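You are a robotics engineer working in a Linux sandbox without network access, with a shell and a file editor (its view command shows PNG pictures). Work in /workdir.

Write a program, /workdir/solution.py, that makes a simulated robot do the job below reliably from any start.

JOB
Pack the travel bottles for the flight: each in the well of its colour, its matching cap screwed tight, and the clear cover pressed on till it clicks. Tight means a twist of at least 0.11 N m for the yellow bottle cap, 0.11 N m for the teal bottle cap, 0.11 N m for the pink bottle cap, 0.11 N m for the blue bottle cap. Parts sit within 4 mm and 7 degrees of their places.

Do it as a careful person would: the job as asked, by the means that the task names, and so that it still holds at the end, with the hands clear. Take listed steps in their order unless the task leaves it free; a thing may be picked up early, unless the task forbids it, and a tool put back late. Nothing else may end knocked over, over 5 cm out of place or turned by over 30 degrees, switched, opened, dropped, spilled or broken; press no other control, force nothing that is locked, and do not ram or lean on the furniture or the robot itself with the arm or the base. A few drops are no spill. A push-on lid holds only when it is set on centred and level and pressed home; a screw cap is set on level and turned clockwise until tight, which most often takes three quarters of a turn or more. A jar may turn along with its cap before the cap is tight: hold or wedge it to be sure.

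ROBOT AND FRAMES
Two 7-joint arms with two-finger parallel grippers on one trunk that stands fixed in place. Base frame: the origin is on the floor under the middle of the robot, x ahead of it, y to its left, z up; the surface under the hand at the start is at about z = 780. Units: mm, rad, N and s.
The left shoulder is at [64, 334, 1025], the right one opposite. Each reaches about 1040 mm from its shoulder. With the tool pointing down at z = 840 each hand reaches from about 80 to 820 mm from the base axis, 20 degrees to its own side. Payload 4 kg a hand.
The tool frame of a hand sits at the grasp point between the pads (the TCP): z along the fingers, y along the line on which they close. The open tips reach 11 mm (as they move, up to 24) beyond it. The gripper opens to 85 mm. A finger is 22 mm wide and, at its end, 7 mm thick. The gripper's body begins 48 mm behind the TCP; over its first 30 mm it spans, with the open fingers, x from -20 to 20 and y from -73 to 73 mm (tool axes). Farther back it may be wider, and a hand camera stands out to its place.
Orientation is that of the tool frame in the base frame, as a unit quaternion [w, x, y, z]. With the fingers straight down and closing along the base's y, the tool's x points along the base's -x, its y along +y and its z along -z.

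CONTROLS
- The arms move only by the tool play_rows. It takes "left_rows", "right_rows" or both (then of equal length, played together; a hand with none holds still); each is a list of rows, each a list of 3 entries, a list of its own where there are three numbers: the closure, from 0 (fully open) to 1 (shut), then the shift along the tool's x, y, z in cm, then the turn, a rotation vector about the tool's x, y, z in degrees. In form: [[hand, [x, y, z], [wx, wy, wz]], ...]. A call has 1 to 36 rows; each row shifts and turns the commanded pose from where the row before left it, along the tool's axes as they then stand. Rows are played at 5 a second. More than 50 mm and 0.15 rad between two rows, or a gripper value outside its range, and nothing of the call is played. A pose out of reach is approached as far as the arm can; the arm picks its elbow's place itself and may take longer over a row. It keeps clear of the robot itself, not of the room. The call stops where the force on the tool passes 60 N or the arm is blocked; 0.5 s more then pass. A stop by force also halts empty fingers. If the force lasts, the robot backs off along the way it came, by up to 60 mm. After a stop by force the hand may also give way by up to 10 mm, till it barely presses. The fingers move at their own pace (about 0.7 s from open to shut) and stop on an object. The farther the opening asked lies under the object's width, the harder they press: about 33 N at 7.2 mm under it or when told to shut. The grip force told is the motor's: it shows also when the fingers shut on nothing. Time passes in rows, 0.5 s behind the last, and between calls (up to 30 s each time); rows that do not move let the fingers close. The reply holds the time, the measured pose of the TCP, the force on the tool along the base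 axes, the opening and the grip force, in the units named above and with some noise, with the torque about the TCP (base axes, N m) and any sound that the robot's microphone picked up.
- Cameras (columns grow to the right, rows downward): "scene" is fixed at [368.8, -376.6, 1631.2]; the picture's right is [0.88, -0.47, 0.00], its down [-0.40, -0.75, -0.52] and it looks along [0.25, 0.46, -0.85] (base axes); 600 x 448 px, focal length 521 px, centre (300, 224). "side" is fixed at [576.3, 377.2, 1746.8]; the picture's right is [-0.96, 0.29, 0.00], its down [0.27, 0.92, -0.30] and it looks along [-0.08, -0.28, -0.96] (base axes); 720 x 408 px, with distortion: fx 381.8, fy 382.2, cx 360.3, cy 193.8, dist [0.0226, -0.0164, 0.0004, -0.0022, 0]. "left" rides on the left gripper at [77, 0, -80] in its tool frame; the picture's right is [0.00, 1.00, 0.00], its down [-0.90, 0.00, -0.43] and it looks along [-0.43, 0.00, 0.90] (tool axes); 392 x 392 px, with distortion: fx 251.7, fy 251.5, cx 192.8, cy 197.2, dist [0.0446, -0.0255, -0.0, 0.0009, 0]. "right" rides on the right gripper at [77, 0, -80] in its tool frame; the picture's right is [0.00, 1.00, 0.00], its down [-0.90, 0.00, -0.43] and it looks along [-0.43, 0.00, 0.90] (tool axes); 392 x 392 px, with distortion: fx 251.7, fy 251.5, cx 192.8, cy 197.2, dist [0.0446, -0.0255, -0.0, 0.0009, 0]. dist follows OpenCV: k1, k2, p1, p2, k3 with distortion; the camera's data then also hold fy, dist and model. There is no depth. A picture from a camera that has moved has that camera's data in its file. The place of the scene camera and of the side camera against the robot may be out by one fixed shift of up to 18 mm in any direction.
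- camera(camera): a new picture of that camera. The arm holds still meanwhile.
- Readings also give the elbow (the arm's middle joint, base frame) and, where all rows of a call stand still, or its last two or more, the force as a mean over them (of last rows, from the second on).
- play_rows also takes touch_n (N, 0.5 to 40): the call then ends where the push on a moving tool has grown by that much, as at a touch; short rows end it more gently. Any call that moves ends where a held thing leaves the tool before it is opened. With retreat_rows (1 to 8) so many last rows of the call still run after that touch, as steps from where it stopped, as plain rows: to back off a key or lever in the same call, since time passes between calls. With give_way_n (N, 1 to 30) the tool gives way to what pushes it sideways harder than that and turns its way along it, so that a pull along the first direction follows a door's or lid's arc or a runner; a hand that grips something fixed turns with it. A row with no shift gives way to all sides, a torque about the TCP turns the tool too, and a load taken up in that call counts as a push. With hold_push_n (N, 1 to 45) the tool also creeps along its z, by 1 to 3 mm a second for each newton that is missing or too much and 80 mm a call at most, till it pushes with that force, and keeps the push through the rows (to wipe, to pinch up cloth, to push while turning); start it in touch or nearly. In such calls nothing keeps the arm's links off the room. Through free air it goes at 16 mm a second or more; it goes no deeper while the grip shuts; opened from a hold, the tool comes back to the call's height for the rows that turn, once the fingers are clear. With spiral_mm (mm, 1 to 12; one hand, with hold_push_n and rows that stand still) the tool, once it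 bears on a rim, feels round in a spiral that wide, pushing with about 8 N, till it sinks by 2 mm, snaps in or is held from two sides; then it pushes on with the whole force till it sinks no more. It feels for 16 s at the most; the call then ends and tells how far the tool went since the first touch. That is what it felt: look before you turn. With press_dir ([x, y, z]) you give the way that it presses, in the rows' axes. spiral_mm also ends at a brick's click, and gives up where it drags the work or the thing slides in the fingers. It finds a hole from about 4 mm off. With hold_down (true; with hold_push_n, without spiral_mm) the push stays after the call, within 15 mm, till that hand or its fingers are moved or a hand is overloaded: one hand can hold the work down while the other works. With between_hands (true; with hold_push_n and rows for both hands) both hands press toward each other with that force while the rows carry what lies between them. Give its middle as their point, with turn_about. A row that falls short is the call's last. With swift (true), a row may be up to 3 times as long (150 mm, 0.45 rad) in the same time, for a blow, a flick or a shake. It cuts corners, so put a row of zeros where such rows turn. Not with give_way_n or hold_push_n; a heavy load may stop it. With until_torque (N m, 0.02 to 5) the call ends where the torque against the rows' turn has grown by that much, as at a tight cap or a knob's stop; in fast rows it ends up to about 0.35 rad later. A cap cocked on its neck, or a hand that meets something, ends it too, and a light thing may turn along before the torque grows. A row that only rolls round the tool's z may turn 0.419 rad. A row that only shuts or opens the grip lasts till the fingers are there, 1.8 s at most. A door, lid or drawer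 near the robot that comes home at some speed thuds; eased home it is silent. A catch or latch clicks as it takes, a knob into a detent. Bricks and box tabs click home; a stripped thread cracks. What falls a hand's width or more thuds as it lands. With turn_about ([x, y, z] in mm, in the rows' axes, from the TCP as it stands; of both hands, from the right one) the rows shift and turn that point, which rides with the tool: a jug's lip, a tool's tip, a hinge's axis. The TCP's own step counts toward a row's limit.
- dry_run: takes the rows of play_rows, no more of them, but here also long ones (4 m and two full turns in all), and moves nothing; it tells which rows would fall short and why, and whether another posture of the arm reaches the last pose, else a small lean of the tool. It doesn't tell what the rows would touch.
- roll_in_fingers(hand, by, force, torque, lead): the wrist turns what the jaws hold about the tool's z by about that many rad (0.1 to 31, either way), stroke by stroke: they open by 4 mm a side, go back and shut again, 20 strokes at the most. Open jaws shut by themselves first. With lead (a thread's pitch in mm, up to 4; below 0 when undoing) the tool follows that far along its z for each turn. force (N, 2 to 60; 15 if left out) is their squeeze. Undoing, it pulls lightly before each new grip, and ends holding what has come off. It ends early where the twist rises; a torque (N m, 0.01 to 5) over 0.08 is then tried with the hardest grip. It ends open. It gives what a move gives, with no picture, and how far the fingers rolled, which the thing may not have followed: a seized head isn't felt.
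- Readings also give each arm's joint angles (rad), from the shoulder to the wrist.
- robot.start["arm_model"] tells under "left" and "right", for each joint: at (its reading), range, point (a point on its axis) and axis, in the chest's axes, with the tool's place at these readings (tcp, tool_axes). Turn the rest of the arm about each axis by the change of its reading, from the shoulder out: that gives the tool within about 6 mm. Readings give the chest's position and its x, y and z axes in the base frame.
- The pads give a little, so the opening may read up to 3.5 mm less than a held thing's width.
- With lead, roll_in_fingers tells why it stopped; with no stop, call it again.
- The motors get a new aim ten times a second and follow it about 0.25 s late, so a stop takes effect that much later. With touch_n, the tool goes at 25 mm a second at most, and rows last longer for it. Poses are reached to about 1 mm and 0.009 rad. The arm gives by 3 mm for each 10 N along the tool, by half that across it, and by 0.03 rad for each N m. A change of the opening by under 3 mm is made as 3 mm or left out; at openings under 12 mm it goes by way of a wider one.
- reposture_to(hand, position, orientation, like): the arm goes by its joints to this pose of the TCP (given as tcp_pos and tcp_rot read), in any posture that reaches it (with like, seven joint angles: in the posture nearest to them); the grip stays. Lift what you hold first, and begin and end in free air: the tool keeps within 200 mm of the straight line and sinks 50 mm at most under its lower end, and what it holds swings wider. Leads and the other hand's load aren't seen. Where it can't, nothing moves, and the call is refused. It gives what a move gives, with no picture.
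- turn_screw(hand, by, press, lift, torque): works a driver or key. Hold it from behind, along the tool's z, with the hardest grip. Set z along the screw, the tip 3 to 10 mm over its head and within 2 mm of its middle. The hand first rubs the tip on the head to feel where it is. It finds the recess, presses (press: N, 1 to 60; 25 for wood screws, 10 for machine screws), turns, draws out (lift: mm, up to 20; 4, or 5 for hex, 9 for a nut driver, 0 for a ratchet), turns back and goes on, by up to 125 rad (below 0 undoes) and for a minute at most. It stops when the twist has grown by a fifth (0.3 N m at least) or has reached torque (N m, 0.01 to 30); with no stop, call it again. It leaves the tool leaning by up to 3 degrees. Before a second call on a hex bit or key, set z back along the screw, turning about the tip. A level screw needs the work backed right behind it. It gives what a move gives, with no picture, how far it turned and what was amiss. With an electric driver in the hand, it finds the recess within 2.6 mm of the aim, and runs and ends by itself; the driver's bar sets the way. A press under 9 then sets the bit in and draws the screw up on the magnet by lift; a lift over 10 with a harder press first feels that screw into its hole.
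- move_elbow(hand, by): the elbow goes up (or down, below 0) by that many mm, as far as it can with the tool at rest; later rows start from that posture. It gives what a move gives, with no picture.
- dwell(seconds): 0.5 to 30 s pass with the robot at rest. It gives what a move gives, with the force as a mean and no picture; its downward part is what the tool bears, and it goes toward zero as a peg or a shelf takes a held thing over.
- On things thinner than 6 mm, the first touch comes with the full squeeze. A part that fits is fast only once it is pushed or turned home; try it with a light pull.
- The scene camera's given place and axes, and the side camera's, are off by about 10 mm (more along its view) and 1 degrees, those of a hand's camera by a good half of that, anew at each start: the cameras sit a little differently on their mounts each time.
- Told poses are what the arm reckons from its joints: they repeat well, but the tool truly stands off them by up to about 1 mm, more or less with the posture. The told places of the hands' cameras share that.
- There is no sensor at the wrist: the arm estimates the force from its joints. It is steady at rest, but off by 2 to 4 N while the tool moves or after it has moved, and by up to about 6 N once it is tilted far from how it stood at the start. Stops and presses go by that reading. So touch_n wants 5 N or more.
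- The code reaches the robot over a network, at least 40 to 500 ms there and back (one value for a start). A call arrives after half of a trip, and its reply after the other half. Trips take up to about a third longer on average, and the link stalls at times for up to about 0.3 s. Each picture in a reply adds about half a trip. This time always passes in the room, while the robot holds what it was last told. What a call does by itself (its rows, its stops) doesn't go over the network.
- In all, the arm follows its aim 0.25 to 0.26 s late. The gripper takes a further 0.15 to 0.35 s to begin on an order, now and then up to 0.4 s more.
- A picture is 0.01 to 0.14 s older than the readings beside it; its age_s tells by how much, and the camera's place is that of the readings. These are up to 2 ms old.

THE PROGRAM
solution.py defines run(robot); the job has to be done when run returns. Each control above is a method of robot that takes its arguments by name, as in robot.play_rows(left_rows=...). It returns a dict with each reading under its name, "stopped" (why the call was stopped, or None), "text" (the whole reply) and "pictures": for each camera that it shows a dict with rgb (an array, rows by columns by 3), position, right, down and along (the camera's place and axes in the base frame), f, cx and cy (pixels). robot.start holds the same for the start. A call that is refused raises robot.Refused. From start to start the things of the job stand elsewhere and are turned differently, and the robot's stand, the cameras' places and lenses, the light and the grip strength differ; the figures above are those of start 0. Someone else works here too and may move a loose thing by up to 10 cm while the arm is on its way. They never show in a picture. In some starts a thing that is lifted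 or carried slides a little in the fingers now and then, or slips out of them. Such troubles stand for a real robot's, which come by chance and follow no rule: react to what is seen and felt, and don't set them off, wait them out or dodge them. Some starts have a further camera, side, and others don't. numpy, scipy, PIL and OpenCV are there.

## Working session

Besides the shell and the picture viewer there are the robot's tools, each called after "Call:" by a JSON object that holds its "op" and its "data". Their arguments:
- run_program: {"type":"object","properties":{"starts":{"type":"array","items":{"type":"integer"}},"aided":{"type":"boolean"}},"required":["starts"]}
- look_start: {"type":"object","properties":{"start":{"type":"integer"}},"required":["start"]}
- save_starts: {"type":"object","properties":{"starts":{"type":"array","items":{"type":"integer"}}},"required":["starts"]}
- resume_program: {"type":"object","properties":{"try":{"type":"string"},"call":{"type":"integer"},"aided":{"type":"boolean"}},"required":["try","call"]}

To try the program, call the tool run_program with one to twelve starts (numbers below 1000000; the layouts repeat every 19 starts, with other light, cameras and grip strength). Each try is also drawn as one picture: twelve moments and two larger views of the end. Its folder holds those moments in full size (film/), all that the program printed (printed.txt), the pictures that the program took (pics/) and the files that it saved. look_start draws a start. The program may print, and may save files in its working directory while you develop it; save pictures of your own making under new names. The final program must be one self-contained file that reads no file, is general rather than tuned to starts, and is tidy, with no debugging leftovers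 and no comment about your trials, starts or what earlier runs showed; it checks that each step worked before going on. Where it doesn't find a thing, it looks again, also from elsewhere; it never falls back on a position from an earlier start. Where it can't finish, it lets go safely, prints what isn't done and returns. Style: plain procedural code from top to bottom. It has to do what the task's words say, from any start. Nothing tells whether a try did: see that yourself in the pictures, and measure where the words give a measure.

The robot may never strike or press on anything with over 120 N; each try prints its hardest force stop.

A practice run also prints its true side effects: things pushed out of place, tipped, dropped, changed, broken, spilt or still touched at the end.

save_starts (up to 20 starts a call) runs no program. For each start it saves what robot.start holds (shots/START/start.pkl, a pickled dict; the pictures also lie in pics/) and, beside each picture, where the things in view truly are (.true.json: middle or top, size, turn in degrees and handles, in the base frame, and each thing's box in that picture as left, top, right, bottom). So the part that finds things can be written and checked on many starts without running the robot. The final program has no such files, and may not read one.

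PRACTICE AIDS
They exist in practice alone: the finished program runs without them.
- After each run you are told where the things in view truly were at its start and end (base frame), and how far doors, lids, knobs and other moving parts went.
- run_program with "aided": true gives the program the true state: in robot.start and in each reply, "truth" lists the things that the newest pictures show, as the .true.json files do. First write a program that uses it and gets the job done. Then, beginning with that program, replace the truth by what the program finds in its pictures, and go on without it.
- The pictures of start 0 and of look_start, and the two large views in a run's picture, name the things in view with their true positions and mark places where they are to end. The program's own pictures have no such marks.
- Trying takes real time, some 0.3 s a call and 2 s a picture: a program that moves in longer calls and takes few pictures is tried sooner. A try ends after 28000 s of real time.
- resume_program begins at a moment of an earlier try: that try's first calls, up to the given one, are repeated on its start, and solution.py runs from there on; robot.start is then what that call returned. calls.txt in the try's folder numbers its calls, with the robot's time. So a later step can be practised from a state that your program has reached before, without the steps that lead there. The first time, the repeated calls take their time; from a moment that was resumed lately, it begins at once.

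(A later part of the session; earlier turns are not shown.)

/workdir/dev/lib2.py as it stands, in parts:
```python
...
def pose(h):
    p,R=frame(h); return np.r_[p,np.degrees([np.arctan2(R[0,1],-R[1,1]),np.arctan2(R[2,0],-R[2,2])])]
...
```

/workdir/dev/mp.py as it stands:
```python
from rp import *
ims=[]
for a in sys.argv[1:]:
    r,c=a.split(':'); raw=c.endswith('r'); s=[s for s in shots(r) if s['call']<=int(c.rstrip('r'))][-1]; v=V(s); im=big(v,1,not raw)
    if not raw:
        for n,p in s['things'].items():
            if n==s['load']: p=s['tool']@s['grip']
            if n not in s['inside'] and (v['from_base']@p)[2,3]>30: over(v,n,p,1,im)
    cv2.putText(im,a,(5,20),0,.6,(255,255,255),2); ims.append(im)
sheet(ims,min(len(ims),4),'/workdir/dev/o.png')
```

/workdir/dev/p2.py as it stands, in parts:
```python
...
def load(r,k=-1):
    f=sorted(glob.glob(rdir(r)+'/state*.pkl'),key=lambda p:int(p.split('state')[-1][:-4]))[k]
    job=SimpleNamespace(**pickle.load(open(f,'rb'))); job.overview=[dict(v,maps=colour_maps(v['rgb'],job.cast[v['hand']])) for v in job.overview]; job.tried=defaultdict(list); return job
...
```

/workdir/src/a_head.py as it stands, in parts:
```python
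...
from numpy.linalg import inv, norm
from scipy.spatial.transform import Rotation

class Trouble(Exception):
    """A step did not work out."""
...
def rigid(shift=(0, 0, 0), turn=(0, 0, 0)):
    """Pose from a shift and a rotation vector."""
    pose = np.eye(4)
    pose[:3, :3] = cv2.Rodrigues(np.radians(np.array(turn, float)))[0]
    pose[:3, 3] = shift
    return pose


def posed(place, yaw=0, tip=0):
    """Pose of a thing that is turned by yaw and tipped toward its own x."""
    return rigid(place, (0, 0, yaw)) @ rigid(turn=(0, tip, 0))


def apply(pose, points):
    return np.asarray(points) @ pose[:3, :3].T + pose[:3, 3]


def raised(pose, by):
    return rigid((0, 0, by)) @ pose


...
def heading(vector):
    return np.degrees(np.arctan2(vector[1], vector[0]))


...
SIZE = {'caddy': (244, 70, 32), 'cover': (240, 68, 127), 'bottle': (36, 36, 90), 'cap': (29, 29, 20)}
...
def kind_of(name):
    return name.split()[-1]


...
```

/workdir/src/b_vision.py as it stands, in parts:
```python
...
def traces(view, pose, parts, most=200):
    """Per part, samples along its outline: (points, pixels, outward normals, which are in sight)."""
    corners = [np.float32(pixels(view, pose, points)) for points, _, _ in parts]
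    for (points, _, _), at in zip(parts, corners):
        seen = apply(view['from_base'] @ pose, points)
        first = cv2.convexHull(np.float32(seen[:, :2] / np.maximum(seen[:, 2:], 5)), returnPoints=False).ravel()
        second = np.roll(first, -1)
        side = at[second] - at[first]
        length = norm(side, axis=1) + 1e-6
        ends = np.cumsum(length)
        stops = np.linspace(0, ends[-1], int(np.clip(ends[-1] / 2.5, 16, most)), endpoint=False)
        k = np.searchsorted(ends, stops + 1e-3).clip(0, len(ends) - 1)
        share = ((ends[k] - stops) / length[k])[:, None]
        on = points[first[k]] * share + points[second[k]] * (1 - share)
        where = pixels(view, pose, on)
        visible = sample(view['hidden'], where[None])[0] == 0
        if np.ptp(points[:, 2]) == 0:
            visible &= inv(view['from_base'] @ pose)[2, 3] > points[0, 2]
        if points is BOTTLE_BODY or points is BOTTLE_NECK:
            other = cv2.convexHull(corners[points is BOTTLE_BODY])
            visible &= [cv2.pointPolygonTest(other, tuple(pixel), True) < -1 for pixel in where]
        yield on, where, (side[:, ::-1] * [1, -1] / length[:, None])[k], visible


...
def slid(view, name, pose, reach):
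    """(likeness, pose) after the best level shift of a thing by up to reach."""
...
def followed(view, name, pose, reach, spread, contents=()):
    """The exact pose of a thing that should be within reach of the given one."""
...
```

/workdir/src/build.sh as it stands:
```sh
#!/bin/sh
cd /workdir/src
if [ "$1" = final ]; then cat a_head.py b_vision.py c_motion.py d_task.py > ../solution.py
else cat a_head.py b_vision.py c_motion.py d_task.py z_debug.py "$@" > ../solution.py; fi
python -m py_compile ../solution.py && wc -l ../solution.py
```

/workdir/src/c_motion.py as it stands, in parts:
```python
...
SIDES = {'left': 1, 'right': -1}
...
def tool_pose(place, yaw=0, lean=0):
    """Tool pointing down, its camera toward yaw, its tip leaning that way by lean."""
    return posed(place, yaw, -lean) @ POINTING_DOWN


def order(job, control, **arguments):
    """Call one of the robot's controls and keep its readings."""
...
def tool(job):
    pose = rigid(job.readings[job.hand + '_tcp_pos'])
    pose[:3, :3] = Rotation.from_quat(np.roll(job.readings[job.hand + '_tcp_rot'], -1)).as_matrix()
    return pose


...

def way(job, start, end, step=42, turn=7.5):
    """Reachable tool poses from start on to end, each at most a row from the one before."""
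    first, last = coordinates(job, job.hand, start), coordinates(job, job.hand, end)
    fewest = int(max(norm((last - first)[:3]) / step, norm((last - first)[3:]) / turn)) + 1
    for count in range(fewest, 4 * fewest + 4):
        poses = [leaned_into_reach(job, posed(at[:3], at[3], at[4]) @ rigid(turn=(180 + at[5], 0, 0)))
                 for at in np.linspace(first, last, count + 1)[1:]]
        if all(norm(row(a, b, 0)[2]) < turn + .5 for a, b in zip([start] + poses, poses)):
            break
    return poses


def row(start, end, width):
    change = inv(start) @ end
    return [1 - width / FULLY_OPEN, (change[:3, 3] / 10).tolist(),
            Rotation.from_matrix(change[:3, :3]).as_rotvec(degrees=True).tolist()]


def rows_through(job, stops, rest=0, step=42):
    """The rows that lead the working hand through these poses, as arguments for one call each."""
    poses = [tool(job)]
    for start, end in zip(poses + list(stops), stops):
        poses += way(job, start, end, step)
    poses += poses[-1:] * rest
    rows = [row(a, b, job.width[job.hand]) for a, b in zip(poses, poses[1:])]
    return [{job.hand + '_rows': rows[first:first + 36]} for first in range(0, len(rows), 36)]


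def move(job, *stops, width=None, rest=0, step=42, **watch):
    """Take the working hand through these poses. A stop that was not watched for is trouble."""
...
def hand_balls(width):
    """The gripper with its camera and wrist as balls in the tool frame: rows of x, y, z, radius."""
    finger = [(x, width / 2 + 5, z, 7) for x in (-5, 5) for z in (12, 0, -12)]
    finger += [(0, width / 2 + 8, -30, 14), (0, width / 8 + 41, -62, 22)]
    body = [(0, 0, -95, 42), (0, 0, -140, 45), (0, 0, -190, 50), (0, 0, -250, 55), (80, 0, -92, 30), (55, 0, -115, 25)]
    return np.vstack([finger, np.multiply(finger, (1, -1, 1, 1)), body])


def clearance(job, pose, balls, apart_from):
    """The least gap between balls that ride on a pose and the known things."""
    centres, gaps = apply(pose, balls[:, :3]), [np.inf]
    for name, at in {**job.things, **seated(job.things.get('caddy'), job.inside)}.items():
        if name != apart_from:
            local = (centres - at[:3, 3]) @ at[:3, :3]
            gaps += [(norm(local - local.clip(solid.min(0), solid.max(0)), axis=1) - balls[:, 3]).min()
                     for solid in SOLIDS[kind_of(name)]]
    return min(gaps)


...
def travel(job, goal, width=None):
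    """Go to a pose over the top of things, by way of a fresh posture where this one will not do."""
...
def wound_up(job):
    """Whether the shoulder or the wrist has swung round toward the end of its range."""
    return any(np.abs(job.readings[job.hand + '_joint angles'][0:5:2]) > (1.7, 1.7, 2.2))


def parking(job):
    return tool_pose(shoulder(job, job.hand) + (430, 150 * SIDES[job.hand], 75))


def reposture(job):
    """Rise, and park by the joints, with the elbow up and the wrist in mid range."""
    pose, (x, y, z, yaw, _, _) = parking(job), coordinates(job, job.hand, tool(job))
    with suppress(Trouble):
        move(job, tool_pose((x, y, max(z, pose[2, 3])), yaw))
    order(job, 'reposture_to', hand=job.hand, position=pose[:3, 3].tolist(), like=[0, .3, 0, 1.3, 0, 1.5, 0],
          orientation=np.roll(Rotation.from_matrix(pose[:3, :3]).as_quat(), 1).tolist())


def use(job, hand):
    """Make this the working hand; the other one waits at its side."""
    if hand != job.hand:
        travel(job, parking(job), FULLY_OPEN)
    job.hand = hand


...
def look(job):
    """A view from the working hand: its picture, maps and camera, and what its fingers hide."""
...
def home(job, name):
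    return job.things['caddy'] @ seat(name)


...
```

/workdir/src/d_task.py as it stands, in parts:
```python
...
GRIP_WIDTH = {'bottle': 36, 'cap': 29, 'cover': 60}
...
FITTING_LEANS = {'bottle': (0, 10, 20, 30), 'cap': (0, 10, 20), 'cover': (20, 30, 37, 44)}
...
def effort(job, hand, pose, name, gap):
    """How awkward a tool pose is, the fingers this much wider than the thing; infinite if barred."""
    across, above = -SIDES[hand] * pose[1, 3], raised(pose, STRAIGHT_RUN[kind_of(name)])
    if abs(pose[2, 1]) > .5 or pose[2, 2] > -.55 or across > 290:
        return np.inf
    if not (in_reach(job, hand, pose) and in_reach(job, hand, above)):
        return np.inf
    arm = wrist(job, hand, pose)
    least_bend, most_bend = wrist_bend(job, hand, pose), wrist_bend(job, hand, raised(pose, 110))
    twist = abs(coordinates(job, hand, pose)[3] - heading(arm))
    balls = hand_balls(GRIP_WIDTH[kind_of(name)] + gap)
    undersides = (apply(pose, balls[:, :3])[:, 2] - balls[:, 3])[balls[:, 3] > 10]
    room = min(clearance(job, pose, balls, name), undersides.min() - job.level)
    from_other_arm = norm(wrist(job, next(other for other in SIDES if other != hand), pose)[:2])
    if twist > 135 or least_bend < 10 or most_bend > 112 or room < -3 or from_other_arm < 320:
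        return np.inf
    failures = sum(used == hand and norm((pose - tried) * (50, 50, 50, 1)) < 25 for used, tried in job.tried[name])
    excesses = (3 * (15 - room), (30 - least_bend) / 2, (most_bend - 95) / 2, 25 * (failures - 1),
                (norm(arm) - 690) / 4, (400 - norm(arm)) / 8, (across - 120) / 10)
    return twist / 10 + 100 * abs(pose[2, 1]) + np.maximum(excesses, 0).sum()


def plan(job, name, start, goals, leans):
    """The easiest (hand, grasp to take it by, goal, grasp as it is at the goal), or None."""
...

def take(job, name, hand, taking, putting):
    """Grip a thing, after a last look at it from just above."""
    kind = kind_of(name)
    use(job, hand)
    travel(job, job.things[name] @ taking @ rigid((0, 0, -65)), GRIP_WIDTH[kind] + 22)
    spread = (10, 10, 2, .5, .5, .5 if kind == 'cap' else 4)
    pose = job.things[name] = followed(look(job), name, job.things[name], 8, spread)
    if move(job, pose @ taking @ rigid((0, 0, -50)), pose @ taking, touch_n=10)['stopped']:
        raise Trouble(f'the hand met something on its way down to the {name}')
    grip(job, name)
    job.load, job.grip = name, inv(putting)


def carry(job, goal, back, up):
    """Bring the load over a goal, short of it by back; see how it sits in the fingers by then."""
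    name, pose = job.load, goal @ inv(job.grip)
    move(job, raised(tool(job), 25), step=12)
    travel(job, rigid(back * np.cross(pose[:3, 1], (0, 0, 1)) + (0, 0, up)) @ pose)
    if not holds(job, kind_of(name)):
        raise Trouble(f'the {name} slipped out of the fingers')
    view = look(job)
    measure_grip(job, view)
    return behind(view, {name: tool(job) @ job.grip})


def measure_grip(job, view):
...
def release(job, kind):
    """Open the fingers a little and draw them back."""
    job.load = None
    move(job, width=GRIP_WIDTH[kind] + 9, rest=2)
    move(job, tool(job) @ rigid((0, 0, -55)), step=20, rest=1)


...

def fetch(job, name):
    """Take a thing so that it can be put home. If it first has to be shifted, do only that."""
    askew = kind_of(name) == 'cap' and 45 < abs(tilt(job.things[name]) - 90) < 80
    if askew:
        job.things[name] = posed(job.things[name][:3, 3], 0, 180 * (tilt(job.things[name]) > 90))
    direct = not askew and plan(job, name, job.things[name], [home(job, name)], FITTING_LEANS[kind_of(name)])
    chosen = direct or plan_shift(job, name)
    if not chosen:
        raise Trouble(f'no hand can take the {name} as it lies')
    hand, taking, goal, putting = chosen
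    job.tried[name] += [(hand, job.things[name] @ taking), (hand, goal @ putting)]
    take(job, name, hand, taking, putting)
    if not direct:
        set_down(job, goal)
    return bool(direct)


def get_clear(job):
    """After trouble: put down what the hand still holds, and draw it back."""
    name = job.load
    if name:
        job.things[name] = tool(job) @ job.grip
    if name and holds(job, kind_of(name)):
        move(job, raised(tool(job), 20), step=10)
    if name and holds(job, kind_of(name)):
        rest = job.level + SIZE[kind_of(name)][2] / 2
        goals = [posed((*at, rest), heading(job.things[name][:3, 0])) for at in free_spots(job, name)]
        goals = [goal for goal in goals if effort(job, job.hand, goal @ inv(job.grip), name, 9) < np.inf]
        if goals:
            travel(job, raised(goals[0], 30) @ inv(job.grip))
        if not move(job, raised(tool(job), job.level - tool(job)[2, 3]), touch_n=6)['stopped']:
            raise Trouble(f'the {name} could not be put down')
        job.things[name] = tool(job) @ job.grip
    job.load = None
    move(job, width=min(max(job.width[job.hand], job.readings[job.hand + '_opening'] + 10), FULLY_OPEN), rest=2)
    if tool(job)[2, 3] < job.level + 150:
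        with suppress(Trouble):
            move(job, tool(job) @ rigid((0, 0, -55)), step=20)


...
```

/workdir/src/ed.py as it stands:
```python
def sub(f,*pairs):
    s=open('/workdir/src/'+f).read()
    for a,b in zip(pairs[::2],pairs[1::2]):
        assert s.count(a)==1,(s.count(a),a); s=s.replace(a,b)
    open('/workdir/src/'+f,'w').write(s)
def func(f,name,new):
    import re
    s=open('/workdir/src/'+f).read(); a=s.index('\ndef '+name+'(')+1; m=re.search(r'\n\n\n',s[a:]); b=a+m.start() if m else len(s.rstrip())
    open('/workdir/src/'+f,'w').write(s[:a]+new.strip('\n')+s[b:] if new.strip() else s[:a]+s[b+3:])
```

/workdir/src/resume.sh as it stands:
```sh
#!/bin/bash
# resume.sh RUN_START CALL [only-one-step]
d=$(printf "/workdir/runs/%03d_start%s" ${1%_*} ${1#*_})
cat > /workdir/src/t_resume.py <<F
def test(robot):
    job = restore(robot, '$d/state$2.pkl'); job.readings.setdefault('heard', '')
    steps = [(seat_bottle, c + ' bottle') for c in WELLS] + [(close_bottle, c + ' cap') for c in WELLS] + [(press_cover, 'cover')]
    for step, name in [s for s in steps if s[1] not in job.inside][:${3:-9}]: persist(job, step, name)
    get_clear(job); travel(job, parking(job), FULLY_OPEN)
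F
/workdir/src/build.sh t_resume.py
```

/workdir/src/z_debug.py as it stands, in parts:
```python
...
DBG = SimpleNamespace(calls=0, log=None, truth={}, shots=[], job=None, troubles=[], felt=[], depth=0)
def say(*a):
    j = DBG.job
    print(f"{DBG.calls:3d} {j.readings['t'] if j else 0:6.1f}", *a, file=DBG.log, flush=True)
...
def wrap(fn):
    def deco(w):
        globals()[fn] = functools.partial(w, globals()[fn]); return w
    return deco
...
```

View /workdir/dev/o.png

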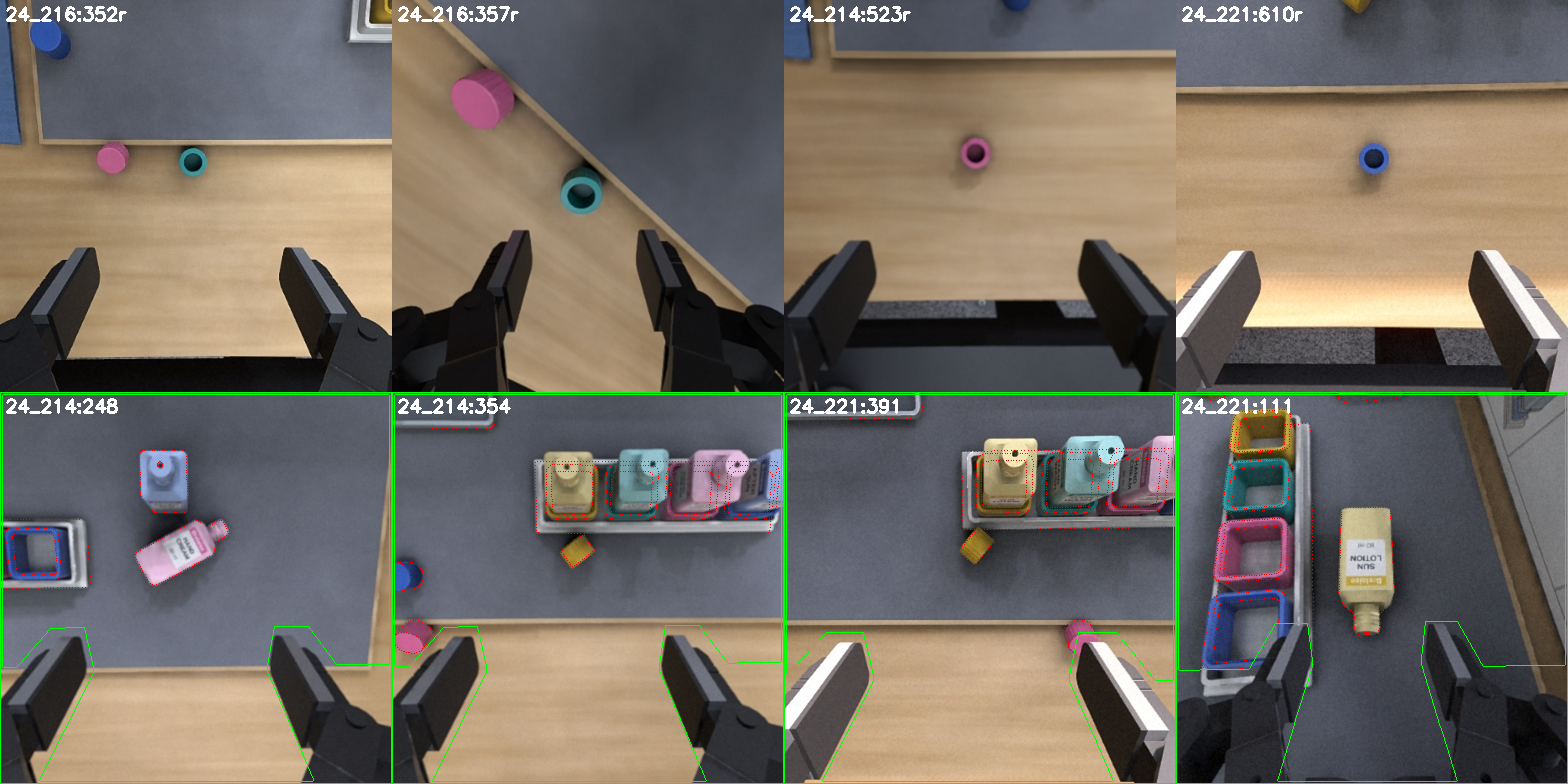

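```bash
cd /workdir/dev; ./lg 24_212 538 553 q | sed -E 's/ F \[[^]]*\] Mz [-0-9.]+//' | cut -c1-170; grep -n "DRY\|out of reach" ../runs/024_start212/log.txt | cut -c1-60,150-420 | tail -3; ./lg 24_212 240 252 q | sed -E 's/ F \[[^]]*\] Mz [-0-9.]+//' | cut -c1-150; ./lg 24_222 706 725 | cut -c1-150; python mp.py 24_222:717 24_222:724 24_222:809 24_222:842
```

```text
538 . r 4 [617. -137.4 964.8 0.1 -17. 0.2] w 85.0 q [0.4 0.5 -0. 1.4 0.1 0.9 -0.5] 
539 see pink cap 0.78 [575.5 -230.9 797.2] tilt 90.0 yaw -17.9 ERR [-3.5 -0.9 -6.8] T90 y-102.0
541 . r 7 [524.3 -230.1 964.2 -0.4 -17.1 0.1] w 85.0 q [0.2 0.3 -0. 1.8 0.1 0.7 -0.3] 
542 see pink cap 0.83 [578.4 -227.9 800.1] tilt 90.0 yaw -4.8 ERR [-0.6 2.1 -3.9] T90 y-102.0
542 plan pink cap 1 0.0s None
542 plan pink cap 24 0.7s ('right', ([562.7, -224.7, 812.1, -11.3, -45. , 0. ]), ([596.9, -168.4, 814.4, 105. , 45. , -0. ]))
544 . r 1 [524.5 -230.1 964.1 -0.4 -17.1 0.1] w 85.0 q [0.2 0.3 -0. 1.8 0.1 0.7 -0.3] 
545 . r 8 [517.4 -217.2 858.4 -11.2 -45.1 -0.3] w 51.1 q [1.4 1. 1.3 2.4 0.8 -0.5 -1.7] 
546 follow pink cap 0.96 [-0.5 0.1 2.5] [577.9 -227.8 802.6] tilt 89.9 yaw 174.6 ERR [-1.1 2.2 -1.4] T90 y-102.0
547 . r 3 {'touch_n': 10} [562.7 -224. 814.5 -11.6 -44.7 0.2] w 51.1 q [1.3 1.1 1.2 2.3 0.8 -0.6 -1.7] 
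548 . r 2 [562.6 -224. 814.5 -11.5 -44.7 0.3] w 28.3 q [1.3 1.1 1.2 2.3 0.8 -0.6 -1.7] 
549 . r 3 [563.1 -223.8 839. -11.6 -44.7 0.2] w 28.3 q [1.3 1. 1.2 2.3 0.8 -0.5 -1.7] 
551 . r 23 [596.5 -167.6 839.9 105.3 45.1 -0.3] w 28.3 q [1.2 1.3 1.3 1.2 2.7 -1.2 -1.5] 
551 REPOSTURE [1.2 1.3 1.3 1.2 2.7 -1.2 -1.5]
552 . r 7 [596.7 -168.4 1100.8 105.2 0.3 0. ] w 28.3 q [0.7 0.8 1.1 0.8 2.5 -1.9 -1.2] 
552 TROUBLE reposture_to was refused: it found no way there; nothing moved
553 . r 3 [596.4 -168.3 1120.1 105.3 0.1 0.1] w 28.3 q [0.6 0.8 1.1 0.7 2.4 -1.9 -1.3] 
553 REPOSTURE [0.6 0.8 1.1 0.7 2.4 -1.9 -1.3]
241 . r 5 [422.8 -181.6 964. -0.3 -17.4 -0.1] w 85.0 q [0.1 0.2 -0.4 2.1 0.3 0.7 -0.8] 
242 see pink bottle 0.90 [474. -182.4 797.3] tilt 89.9 yaw -171.5 ERR [0. 1.6 -0.7] T90 y-11.0
242 plan pink bottle 1 0.0s None
242 plan pink bottle 24 0.1s ('right', ([469.8, -205.2, 806.6, 79. , -44.9, 0.4]), ([524.6, -187.9, 856.5, -59.8, 45. , -0. ]))
244 . r 1 [422.9 -181.6 964. -0.3 -17.4 -0.1] w 85.0 q [0.1 0.2 -0.4 2.1 0.3 0.7 -0.8] 
245 . r 16 [461.2 -249.4 852.4 78.9 -45.1 0.6] w 58.1 q [-1.1 1. -1.1 2. 0.2 0.5 1.4] 
246 follow pink bottle 0.98 [-0.3 0.3 0.5] [473.7 -182. 797.9] tilt 89.9 yaw -170.8 ERR [-0.3 2. -0.1] T90 y-11.0
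247 . r 3 {'touch_n': 10} [469.5 -204.8 806.7 78.9 -45.1 0.6] w 58.1 q [-0.9 1.1 -1. 2.1 0.3 0.3 1.4] 
248 . r 2 [469.5 -205. 806.9 78.9 -45.1 0.6] w 34.6 q [-0.9 1.1 -1. 2.1 0.3 0.3 1.4] 
249 . r 3 [469. -205.5 832.1 78.9 -45. 0.6] w 34.6 q [-0.9 1.1 -1.1 2.1 0.2 0.4 1.3] 
251 . r 27 [523.2 -188.1 880.8 -55.2 42. 0.3] w 22.0 q [-0.1 0.9 -0. 1.3 -0.5 1.5 -0.7] STOP 25
251 TROUBLE STOP 25
252 . r 2 [523. -188.1 880.8 -55.2 42. 0.3] w 31.8 q [-0.1 0.9 -0. 1.3 -0.5 1.5 -0.7] 
706 TROUBLE STOP 8
711 see caddy 0.59 [600.3 -50.6 804.8] tilt 0.0 yaw -90.9 ERR [0.3 -0.6 -0.2] T0 y-91.0
711 STEP cover
714 see cover 0.50 [382.4 158.1 820.4] tilt 89.2 yaw -89.0 ERR [1.4 3.1 6.4] T90 y-89.0
717 see cover 0.65 [380.3 155.5 822.5] tilt 90.9 yaw -88.9 ERR [-0.7 0.5 8.5] T90 y-89.0
720 see cover 0.63 [380.6 157. 821.3] tilt 91.0 yaw -88.9 ERR [-0.4 2. 7.3] T90 y-89.0
720 plan cover 1 0.0s None
720 plan cover 24 0.0s None
720 plan cover 4 0.0s ('left', ([329.6, 156. , 828.8, 1.1, 19. , 0.1]), ([329.1, 60.8, 830.7, -0.9, 20. , -0. ]))
724 TROUBLE the cover does not show where it should
```

View /workdir/dev/o.png

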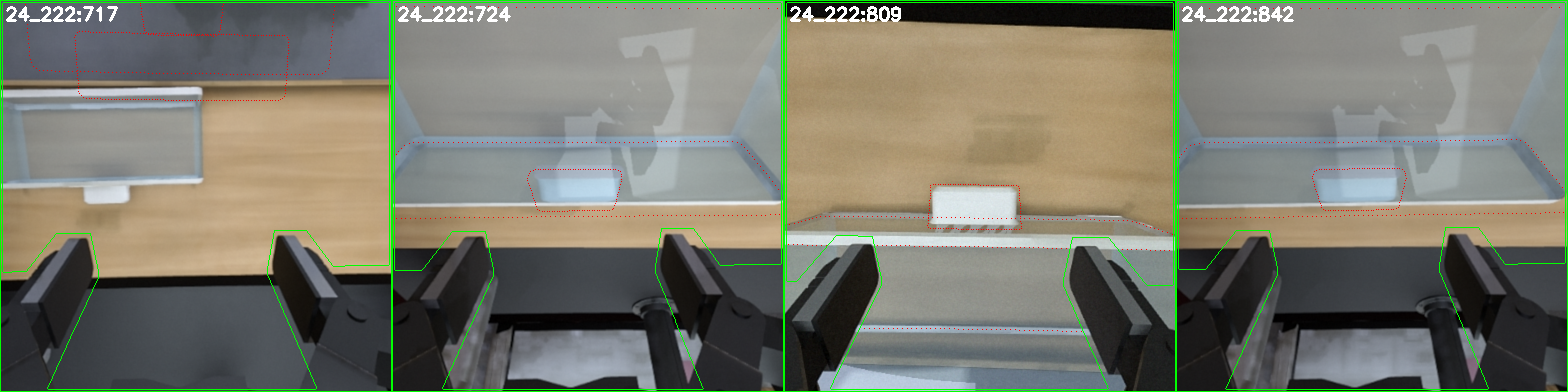

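```bash
cd /workdir/dev; ./lg 24_221 107 113 a | cut -c1-150; ./lg 24_214 393 399 a | cut -c1-150; cd ../src; cat > t_flip.py <<'E'
def test(robot):
    job = SimpleNamespace(robot=robot, readings=dict(robot.start), hand='right', load=None, grip=None, width={'left': 85, 'right': 15}, level=789, things={}, inside=[])
    DBG.job = job
    def go(tag, pose, like):
        try:
            order(job, 'reposture_to', hand='right', position=pose[:3, 3].tolist(), orientation=np.roll(Rotation.from_matrix(pose[:3, :3]).as_quat(), 1).tolist(), **({'like': like} if like else {}))
            print(tag, 'ok', np.array(job.readings['right_joint angles'])); return not wound_up(job)
        except Trouble as e: print(tag, 'refused')
    L = [0, .3, 0, 1.3, 0, 1.5, 0]
    if go('direct', parking(job), L): return
    try: move(job, parking(job))
    except Trouble as e: print(e)
    print('rows', np.array(job.readings['right_joint angles']))
    if go('parked', parking(job), L): return
    go('lean', parking(job) @ rigid(turn=(0, 70, 0)), [0, .3, 0, 1.8, 0, .1, 0])
    if go('after lean', parking(job), L): return
MAX_TROUBLES = 30
E
./build.sh t_flip.py; sed -n 548,556p ../runs/024_start212/calls.txt
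```

```text
107 see yellow bottle 0.94 [774.6 -56.3 807.2] tilt 90.0 yaw 159.5 ERR [1.6 0.7 0.2] T90 y176.0
107 plan yellow bottle 1 0.0s None
107 plan yellow bottle 24 0.1s ('right', ([772.9, -79.4, 816.4, 85.6, -45. , 0.2]), ([480. , -170.8, 855.6, 90. , 45. , -0. ]))
109 . r 1 [723.7 -55.3 963.2 0.2 -17. -0.3] w 85.1 F [-0.3 1.2 0.2] Mz -0.3 
110 . r 16 [769.5 -126.2 862.6 85.7 -45.1 0.2] w 58.3 F [0.2 0.8 -1. ] Mz -0.15 
111 follow yellow bottle 1.00 [-0.1 0.5 -0.9] [774.4 -55.8 806.3] tilt 89.8 yaw -123.3 ERR [1.4 1.2 -0.7] T90 y176.0
112 . r 3 {'touch_n': 10} [770.8 -111.6 856.6 85.8 -43.7 -0.2] w 58.3 F [0.5 -0.4 0.2] Mz -0.09 STOP 2
112 TROUBLE the hand met something on its way down to the yellow bottle
113 . r 2 [771.5 -112.2 856.7 85.8 -43.8 -0.1] w 68.4 F [-0.9 -0.1 -0.1] Mz -0.22 
393 see yellow cap 0.84 [560.7 -60.2 804.4] tilt 89.9 yaw -31.6 ERR [0.7 0.8 0.4] T90 y180.0
393 plan yellow cap 1 0.0s None
393 plan yellow cap 24 0.6s ('right', ([557.6, -76.2, 816. , -75.2, 43. , 20.9]), ([548. , -30. , 814. , -0.1, -45. , -0. ]))
395 . r 1 [510.6 -60.7 964.1 -0.2 -16.8 0. ] w 84.7 F [-2.2 -1.1 0. ] Mz 0.25 
396 . r 18 [546.4 -122.2 860.1 -74.6 42.7 21.5] w 50.7 F [0.4 0.6 1.5] Mz 0.36 
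397 follow yellow cap 0.99 [-0.5 0.7 -2.1] [560.2 -59.4 802.3] tilt 90.0 yaw 5.9 ERR [0.2 1.6 -1.7] T90 y180.0
398 . r 3 {'touch_n': 10} [556.6 -77.8 818.1 -75.1 43. 20.7] w 50.7 F [-0.5 -1.1 2. ] Mz 0.24 STOP 3
398 TROUBLE the hand met something on its way down to the yellow cap
399 . r 2 [556. -78.3 817.9 -75.1 43.2 20.7] w 60.7 F [0.3 -0.7 3.5] Mz 0.25 
1175 ../solution.py
548 983.9 s play_rows
549 985.1 s play_rows
550 985.3 s dry_run
551 990.8 s play_rows
552 993.0 s play_rows
553 994.3 s play_rows
554 995.4 s play_rows
555 996.8 s play_rows
556 997.8 s play_rows
```

Call:
{"op": "resume_program", "data": {"try": "024_start212", "call": 552}}

```text
start 212: the program ran to its end; ended at 1004 s after 5 calls; force stops 0; side effects: tb pink cap is still touched; picture: runs/025_start212/film.png
truly, at the start (base frame, mm): bottle caddy middle [695.0, -110.0, 805.0], turned -90.0 degrees; yellow travel bottle middle [755.0, -410.0, 834.0], turned -90.0 degrees; teal travel bottle middle [645.0, -320.0, 834.0], turned -90.0 degrees; pink travel bottle middle [492.0, -379.0, 798.0], turned -20.0 degrees; blue travel bottle middle [755.0, -320.0, 834.0], turned -90.0 degrees; yellow bottle cap middle [550.0, 141.0, 795.0], turned 179.0 degrees; teal bottle cap middle [625.0, 220.0, 799.0], turned -90.0 degrees; pink bottle cap middle [597.0, 309.0, 799.0], turned 112.0 degrees; blue bottle cap middle [547.0, 211.0, 795.0], turned -89.0 degrees; clear caddy cover middle [795.0, 170.0, 852.0], turned -90.0 degrees; grey felt board middle [725.0, -110.0, 784.0], turned -90.0 degrees
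truly, at the end (base frame, mm): bottle caddy middle [693.0, -110.0, 805.0], turned -90.0 degrees; yellow travel bottle middle [693.0, -26.0, 842.0], turned -94.0 degrees; teal travel bottle middle [693.0, -82.0, 842.0], turned -4.0 degrees; pink travel bottle middle [695.0, -137.0, 842.0], turned -90.0 degrees; blue travel bottle middle [695.0, -193.0, 842.0], turned 0.0 degrees; yellow bottle cap middle [693.0, -26.0, 880.0], turned -159.0 degrees; teal bottle cap middle [693.0, -82.0, 880.0], turned -111.0 degrees; pink bottle cap middle [510.0, -481.0, 1097.0], turned -51.0 degrees; blue bottle cap middle [547.0, 211.0, 795.0], turned -90.0 degrees; clear caddy cover middle [795.0, 170.0, 852.0], turned -90.0 degrees; left hasp middle [544.0, -840.0, 873.0], turned to 100.0 degrees (shut 0.0, open 100.0)
truly, parts that move: iron heat dial turns from 0 (shut) to 270 (open) degrees: 0 at the start, 0 to 0 on the way, 0 at the end; left hasp turns from 0 (shut) to 100 (open) degrees: 100 at the start, 100 to 100 on the way, 100 at the end
direct refused
rows [ 0.4  0.7  1.6  1.3  2.4 -1.8 -2.2]
parked refused
lean ok [-0.3 -0.   0.5  2.4  1.2 -0.8 -0.7]
after lean refused
inside 0 calls 2 pics 0 cpu 1 ['0:sture_to was refused: it found no way th'] 3 []
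```

```bash
cd /workdir/src; python - <<'E'
from ed import *
sub('a_head.py',"from scipy.spatial.transform","from scipy.ndimage import maximum_filter1d\nfrom scipy.spatial.transform")
sub('b_vision.py',"visible &= inv(view['from_base'] @ pose)[2, 3] > points[0, 2]","visible &= inv(view['from_base'] @ pose)[2, 3] / points[0, 2] > 1")
func('c_motion.py','route','''
def clear_height(job, pose):
    """The least height at which the tool, posed like this, passes over everything with its load."""
    balls = hand_balls(job.width[job.hand])
    if job.load:
        box = list(product(*[np.linspace(-size / 2, size / 2, size // 25 + 2) for size in SIZE[kind_of(job.load)]]))
        balls = np.vstack([balls, np.c_[apply(job.grip, box), np.zeros(len(box))]])
    pose = raised(pose, job.level + (18 if job.load else 140) - underside(pose, balls))
    while clearance(job, pose, balls, job.load) < 14:
        pose = raised(pose, 10)
    return pose[2, 3]


def route(job, goal):
    """Stops that lead over the things to a pose. A load stays low, going around them if it can."""
    start, routes = tool(job), []
    x, y = (start - goal)[:2, 3]
    for detour in [], [rigid((x, 0, 0)) @ goal], [rigid((0, y, 0)) @ goal]:
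        poses = [start] + ways(job, [start, *detour, goal])
        least = [start[2, 3]] + [0] * (len(poses) - 2) + [goal[2, 3]]
        heights = np.maximum(least, [clear_height(job, pose) for pose in poses])
        heights = maximum_filter1d(heights, 5 if job.load else 2 * len(poses))
        routes.append(((heights - heights.min() + 20).sum(), poses, heights))
    _, poses, heights = min(routes, key=lambda option: option[0])
    return [raised(pose, height - pose[2, 3]) for pose, height in zip(poses, heights)] + [goal]
''')
sub('c_motion.py',"def row(start, end, width):",'''def ways(job, stops, step=42):
    return [pose for start, end in zip(stops, stops[1:]) for pose in way(job, start, end, step)]


def row(start, end, width):''',"""    poses = [tool(job)]
    for start, end in zip(poses + list(stops), stops):
        poses += way(job, start, end, step)
""","""    poses = [tool(job)] + ways(job, [tool(job), *stops], step)
""","def way(job, start, end, step=42, turn=7.5):","def way(job, start, end, step, turn=7.5):",
"def clearance(job, pose, balls, apart_from):",'''def underside(pose, balls):
    return (apply(pose, balls[:, :3])[:, 2] - balls[:, 3]).min()


def clearance(job, pose, balls, apart_from):''',
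'''    """Whether the shoulder or the wrist has swung round toward the end of its range."""
    return any(''','''    """Whether the shoulder or wrist of an empty hand has swung round toward the end of its range."""
    return not job.load and any(''',
"""    order(job, 'reposture_to', hand=job.hand, position=pose[:3, 3].tolist(), like=[0, .3, 0, 1.3, 0, 1.5, 0],
          orientation=""","""    with suppress(Trouble):
        order(job, 'reposture_to', hand=job.hand, position=pose[:3, 3].tolist(), like=[0, .3, 0, 1.3, 0, 1.5, 0],
              orientation=""")
sub('d_task.py',"""    undersides = (apply(pose, balls[:, :3])[:, 2] - balls[:, 3])[balls[:, 3] > 10]
    room = min(clearance(job, pose, balls, name), undersides.min() - job.level)
""","""    room = min(clearance(job, pose, balls, name), underside(pose, balls[balls[:, 3] > 10]) - job.level)
""","""    spread = (10, 10, 2, .5, .5, .5 if kind == 'cap' else 4)
    pose = job.things[name] = followed(look(job), name, job.things[name], 8, spread)
    if move(job, pose @ taking @ rigid((0, 0, -50)), pose @ taking, touch_n=10)['stopped']:
        raise Trouble(f'the hand met something on its way down to the {name}')
""","""    view = look(job)
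    pose = max((slid(view, name, raised(job.things[name], z), 8) for z in (0, -6)), key=lambda result: result[0])[1]
    job.things[name] = followed(view, name, pose, 2, (10, 10, 2, .5, .5, .5 if kind == 'cap' else 4))
    reach_in(job, job.things[name] @ taking)
""","def take(job, name, hand, taking, putting):",'''def reach_in(job, pose):
    move(job, pose @ rigid((0, 0, -50)), pose, touch_n=10)
    if norm((tool(job) - pose)[:3, 3]) > 5:
        raise Trouble('the hand met something on its way down')


def take(job, name, hand, taking, putting):''',
"""        raise Trouble(f'no hand can take the {name} as it lies')
""","""        draw_clear(job, name)
        return False
""","def fetch(job, name):",'''def draw_clear(job, name):
    """Pinch a hemmed-in cap any way round, or a lying bottle by its neck, and slide it into the open."""
    kind, thing = kind_of(name), job.things[name]
    place, gap, turns = (apply(thing, (0, 0, 42)), -8, 2) if kind == 'bottle' else (thing[:3, 3], 16, 24)
    yaws = heading(thing[:3, 2]) + np.arange(turns) * 360 / turns
    options = [(hand, tool_pose(place, yaw, lean) @ rigid((0, 0, -14)))
               for hand, yaw, lean in product(SIDES, yaws, (0, 20, -20, 40))]
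    hand, pose = min(options, key=lambda option: effort(job, *option, name, gap))
    if kind == 'cover' or effort(job, hand, pose, name, gap) == np.inf:
        raise Trouble(f'no hand can take the {name} as it lies')
    job.tried[name].append((hand, pose))
    use(job, hand)
    travel(job, pose @ rigid((0, 0, -65)), GRIP_WIDTH[kind] + gap)
    reach_in(job, pose)
    move(job, width=12, rest=2)
    shifts = [rigid(45 * posed((0, 0, 0), yaw)[:3, 0]) for yaw in range(0, 360, 30)]
    away = max(shifts, key=lambda shift: clearance(job, shift @ thing, np.zeros((1, 4)), name))
    move(job, away @ raised(tool(job), 2), step=10)
    job.things[name] = away @ thing
    release(job, kind)


def fetch(job, name):''',
"""        if goals:
            travel(job, raised(goals[0], 30) @ inv(job.grip))
""","""        for goal in goals[:1]:
            with suppress(Trouble):
                travel(job, raised(goal, 30) @ inv(job.grip))
""")
E
cat > t_drop.py <<'E'
MAX_TROUBLES = 22
DBG.dropped = set(); DBG.rng = None
def _drop(job, stops, p):
    if DBG.rng is None: DBG.rng = np.random.default_rng(int(job.robot.start['pictures']['left']['rgb'].sum()))
    if job.load and job.load not in DBG.dropped and DBG.rng.random() < p:
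        DBG.dropped.add(job.load)
        rows = rows_through(job, stops())[0][job.hand + '_rows']; n = len(rows)
        k = DBG.rng.integers(1, n + 1); rows = rows[:k + 2]
        for r in rows[k - 1:]: r[0] = max(0, r[0] - 20 / 85)
        order(job, 'play_rows', **{job.hand + '_rows': rows}); move(job, rest=3)
        say('DROP', job.load, k, n, tool(job)[:3, 3]); DBG.troubles.append('D'); raise Trouble('within reach')
@wrap('travel')
def _(f, job, goal, width=None):
    _drop(job, lambda: route(job, goal), .6 if goal[2, 3] > 900 else .2); return f(job, goal, width)
@wrap('lower')
def _(f, job, goal, *a):
    if not a: _drop(job, lambda: route(job, goal @ inv(job.grip))[:-1], .5)
    return f(job, goal, *a)
E
sed -i 's/persist(job, step, name)/persist(job, step, [name])/' resume.sh; ./build.sh t_drop.py; cd ../dev; cat > r1.py <<'E'
from p2 import *
for run,k,name in ('23_208',2,'yellow bottle'),('23_208',6,'blue bottle'),('23_204',6,'yellow cap'),('23_204',-1,'cover'):
    job=load(run,k); c=plan(job,name,job.things[name],[home(job,name)],FITTING_LEANS[kind_of(name)]); job.hand=c[0]
    def put(T): job.readings[job.hand+'_tcp_pos']=T[:3,3]; job.readings[job.hand+'_tcp_rot']=np.roll(Rotation.from_matrix(T[:3,:3]).as_quat(),1)
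    put(parking(job)); t=time.time(); r=route(job,job.things[name]@c[1]@rigid((0,0,-65))); print(name,len(r),len(rows_through(job,r)[0][job.hand+'_rows']),round(time.time()-t,2))
    put(raised(job.things[name]@c[1],25)); job.load=name; job.grip=inv(c[3]); job.width[job.hand]=22; pose=c[2]@c[3]; back,up={'bottle':(15,105),'cap':(25,32),'cover':(125,16)}[kind_of(name)]
    t=time.time(); r=route(job,rigid(back * np.cross(pose[:3, 1], (0, 0, 1)) + (0, 0, up)) @ pose); print(' ',len(r),len(rows_through(job,r)[0][job.hand+'_rows']),round(time.time()-t,2),' '.join('%d,%d,%d'%tuple(p[:3,3]) for p in r))
E
python r1.py
```

```text
1223 ../solution.py
yellow bottle 10 14 0.02
  12 15 0.06 754,-409,964 747,-371,964 739,-333,964 732,-294,964 724,-256,964 717,-218,964 709,-179,904 702,-141,904 694,-103,969 687,-64,969 679,-26,969 679,-26,969
blue bottle 11 15 0.03
  8 9 0.03 754,-319,904 754,-288,904 754,-256,904 754,-225,904 754,-193,969 716,-193,969 679,-193,969 679,-193,969
yellow cap 13 18 0.03
  6 7 0.03 607,131,863 618,105,913 629,78,935 640,52,935 651,26,935 651,26,935
cover 12 14 0.03
  15 15 0.09 776,224,940 738,224,940 701,224,940 663,224,932 625,224,932 587,224,932 550,224,932 550,184,932 550,143,932 550,103,932 550,63,932 550,23,937 550,-16,937 550,-56,937 550,-56,937
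```

```bash
cd /workdir && ls src dev && wc -l src/*.py && cat build.sh && cat src/a_head.py src/b_vision.py
```

```text
dev:
a.png
a.txt
b.png
b.txt
c.png
c1.py
c2.py
cal.pkl
carry.pkl
common.py
ds.py
e1.py
e10.py
e11.py
e12.py
e13.py
e14.py
e15.py
e16.py
e2.py
e3.py
e4.py
e5.py
e6.py
e7.py
e8.py
e9.py
ev.py
g1.py
g2.py
g3.py
g4.py
g5.py
lg
lib0.py
lib1.py
lib2.py
mp.py
o.png
p1.py
p2.py
r.pkl
r1.py
rp.py
sheet0.png
sheet1.png
sheet2.png
t1.py
t2.py
t3.py
t4.py
t5.py
tr.py
turns.py
v0.py

src:
a_head.py
b_vision.py
build.sh
c_motion.py
d_task.py
ed.py
resume.sh
t_aim.py
t_drop.py
t_flip.py
t_resume.py
z_debug.py
  130 src/a_head.py
  254 src/b_vision.py
  328 src/c_motion.py
  403 src/d_task.py
    9 src/ed.py
   15 src/t_aim.py
   18 src/t_drop.py
   17 src/t_flip.py
    5 src/t_resume.py
   90 src/z_debug.py
 1269 totalcat: build.sh: No such file or directory
```

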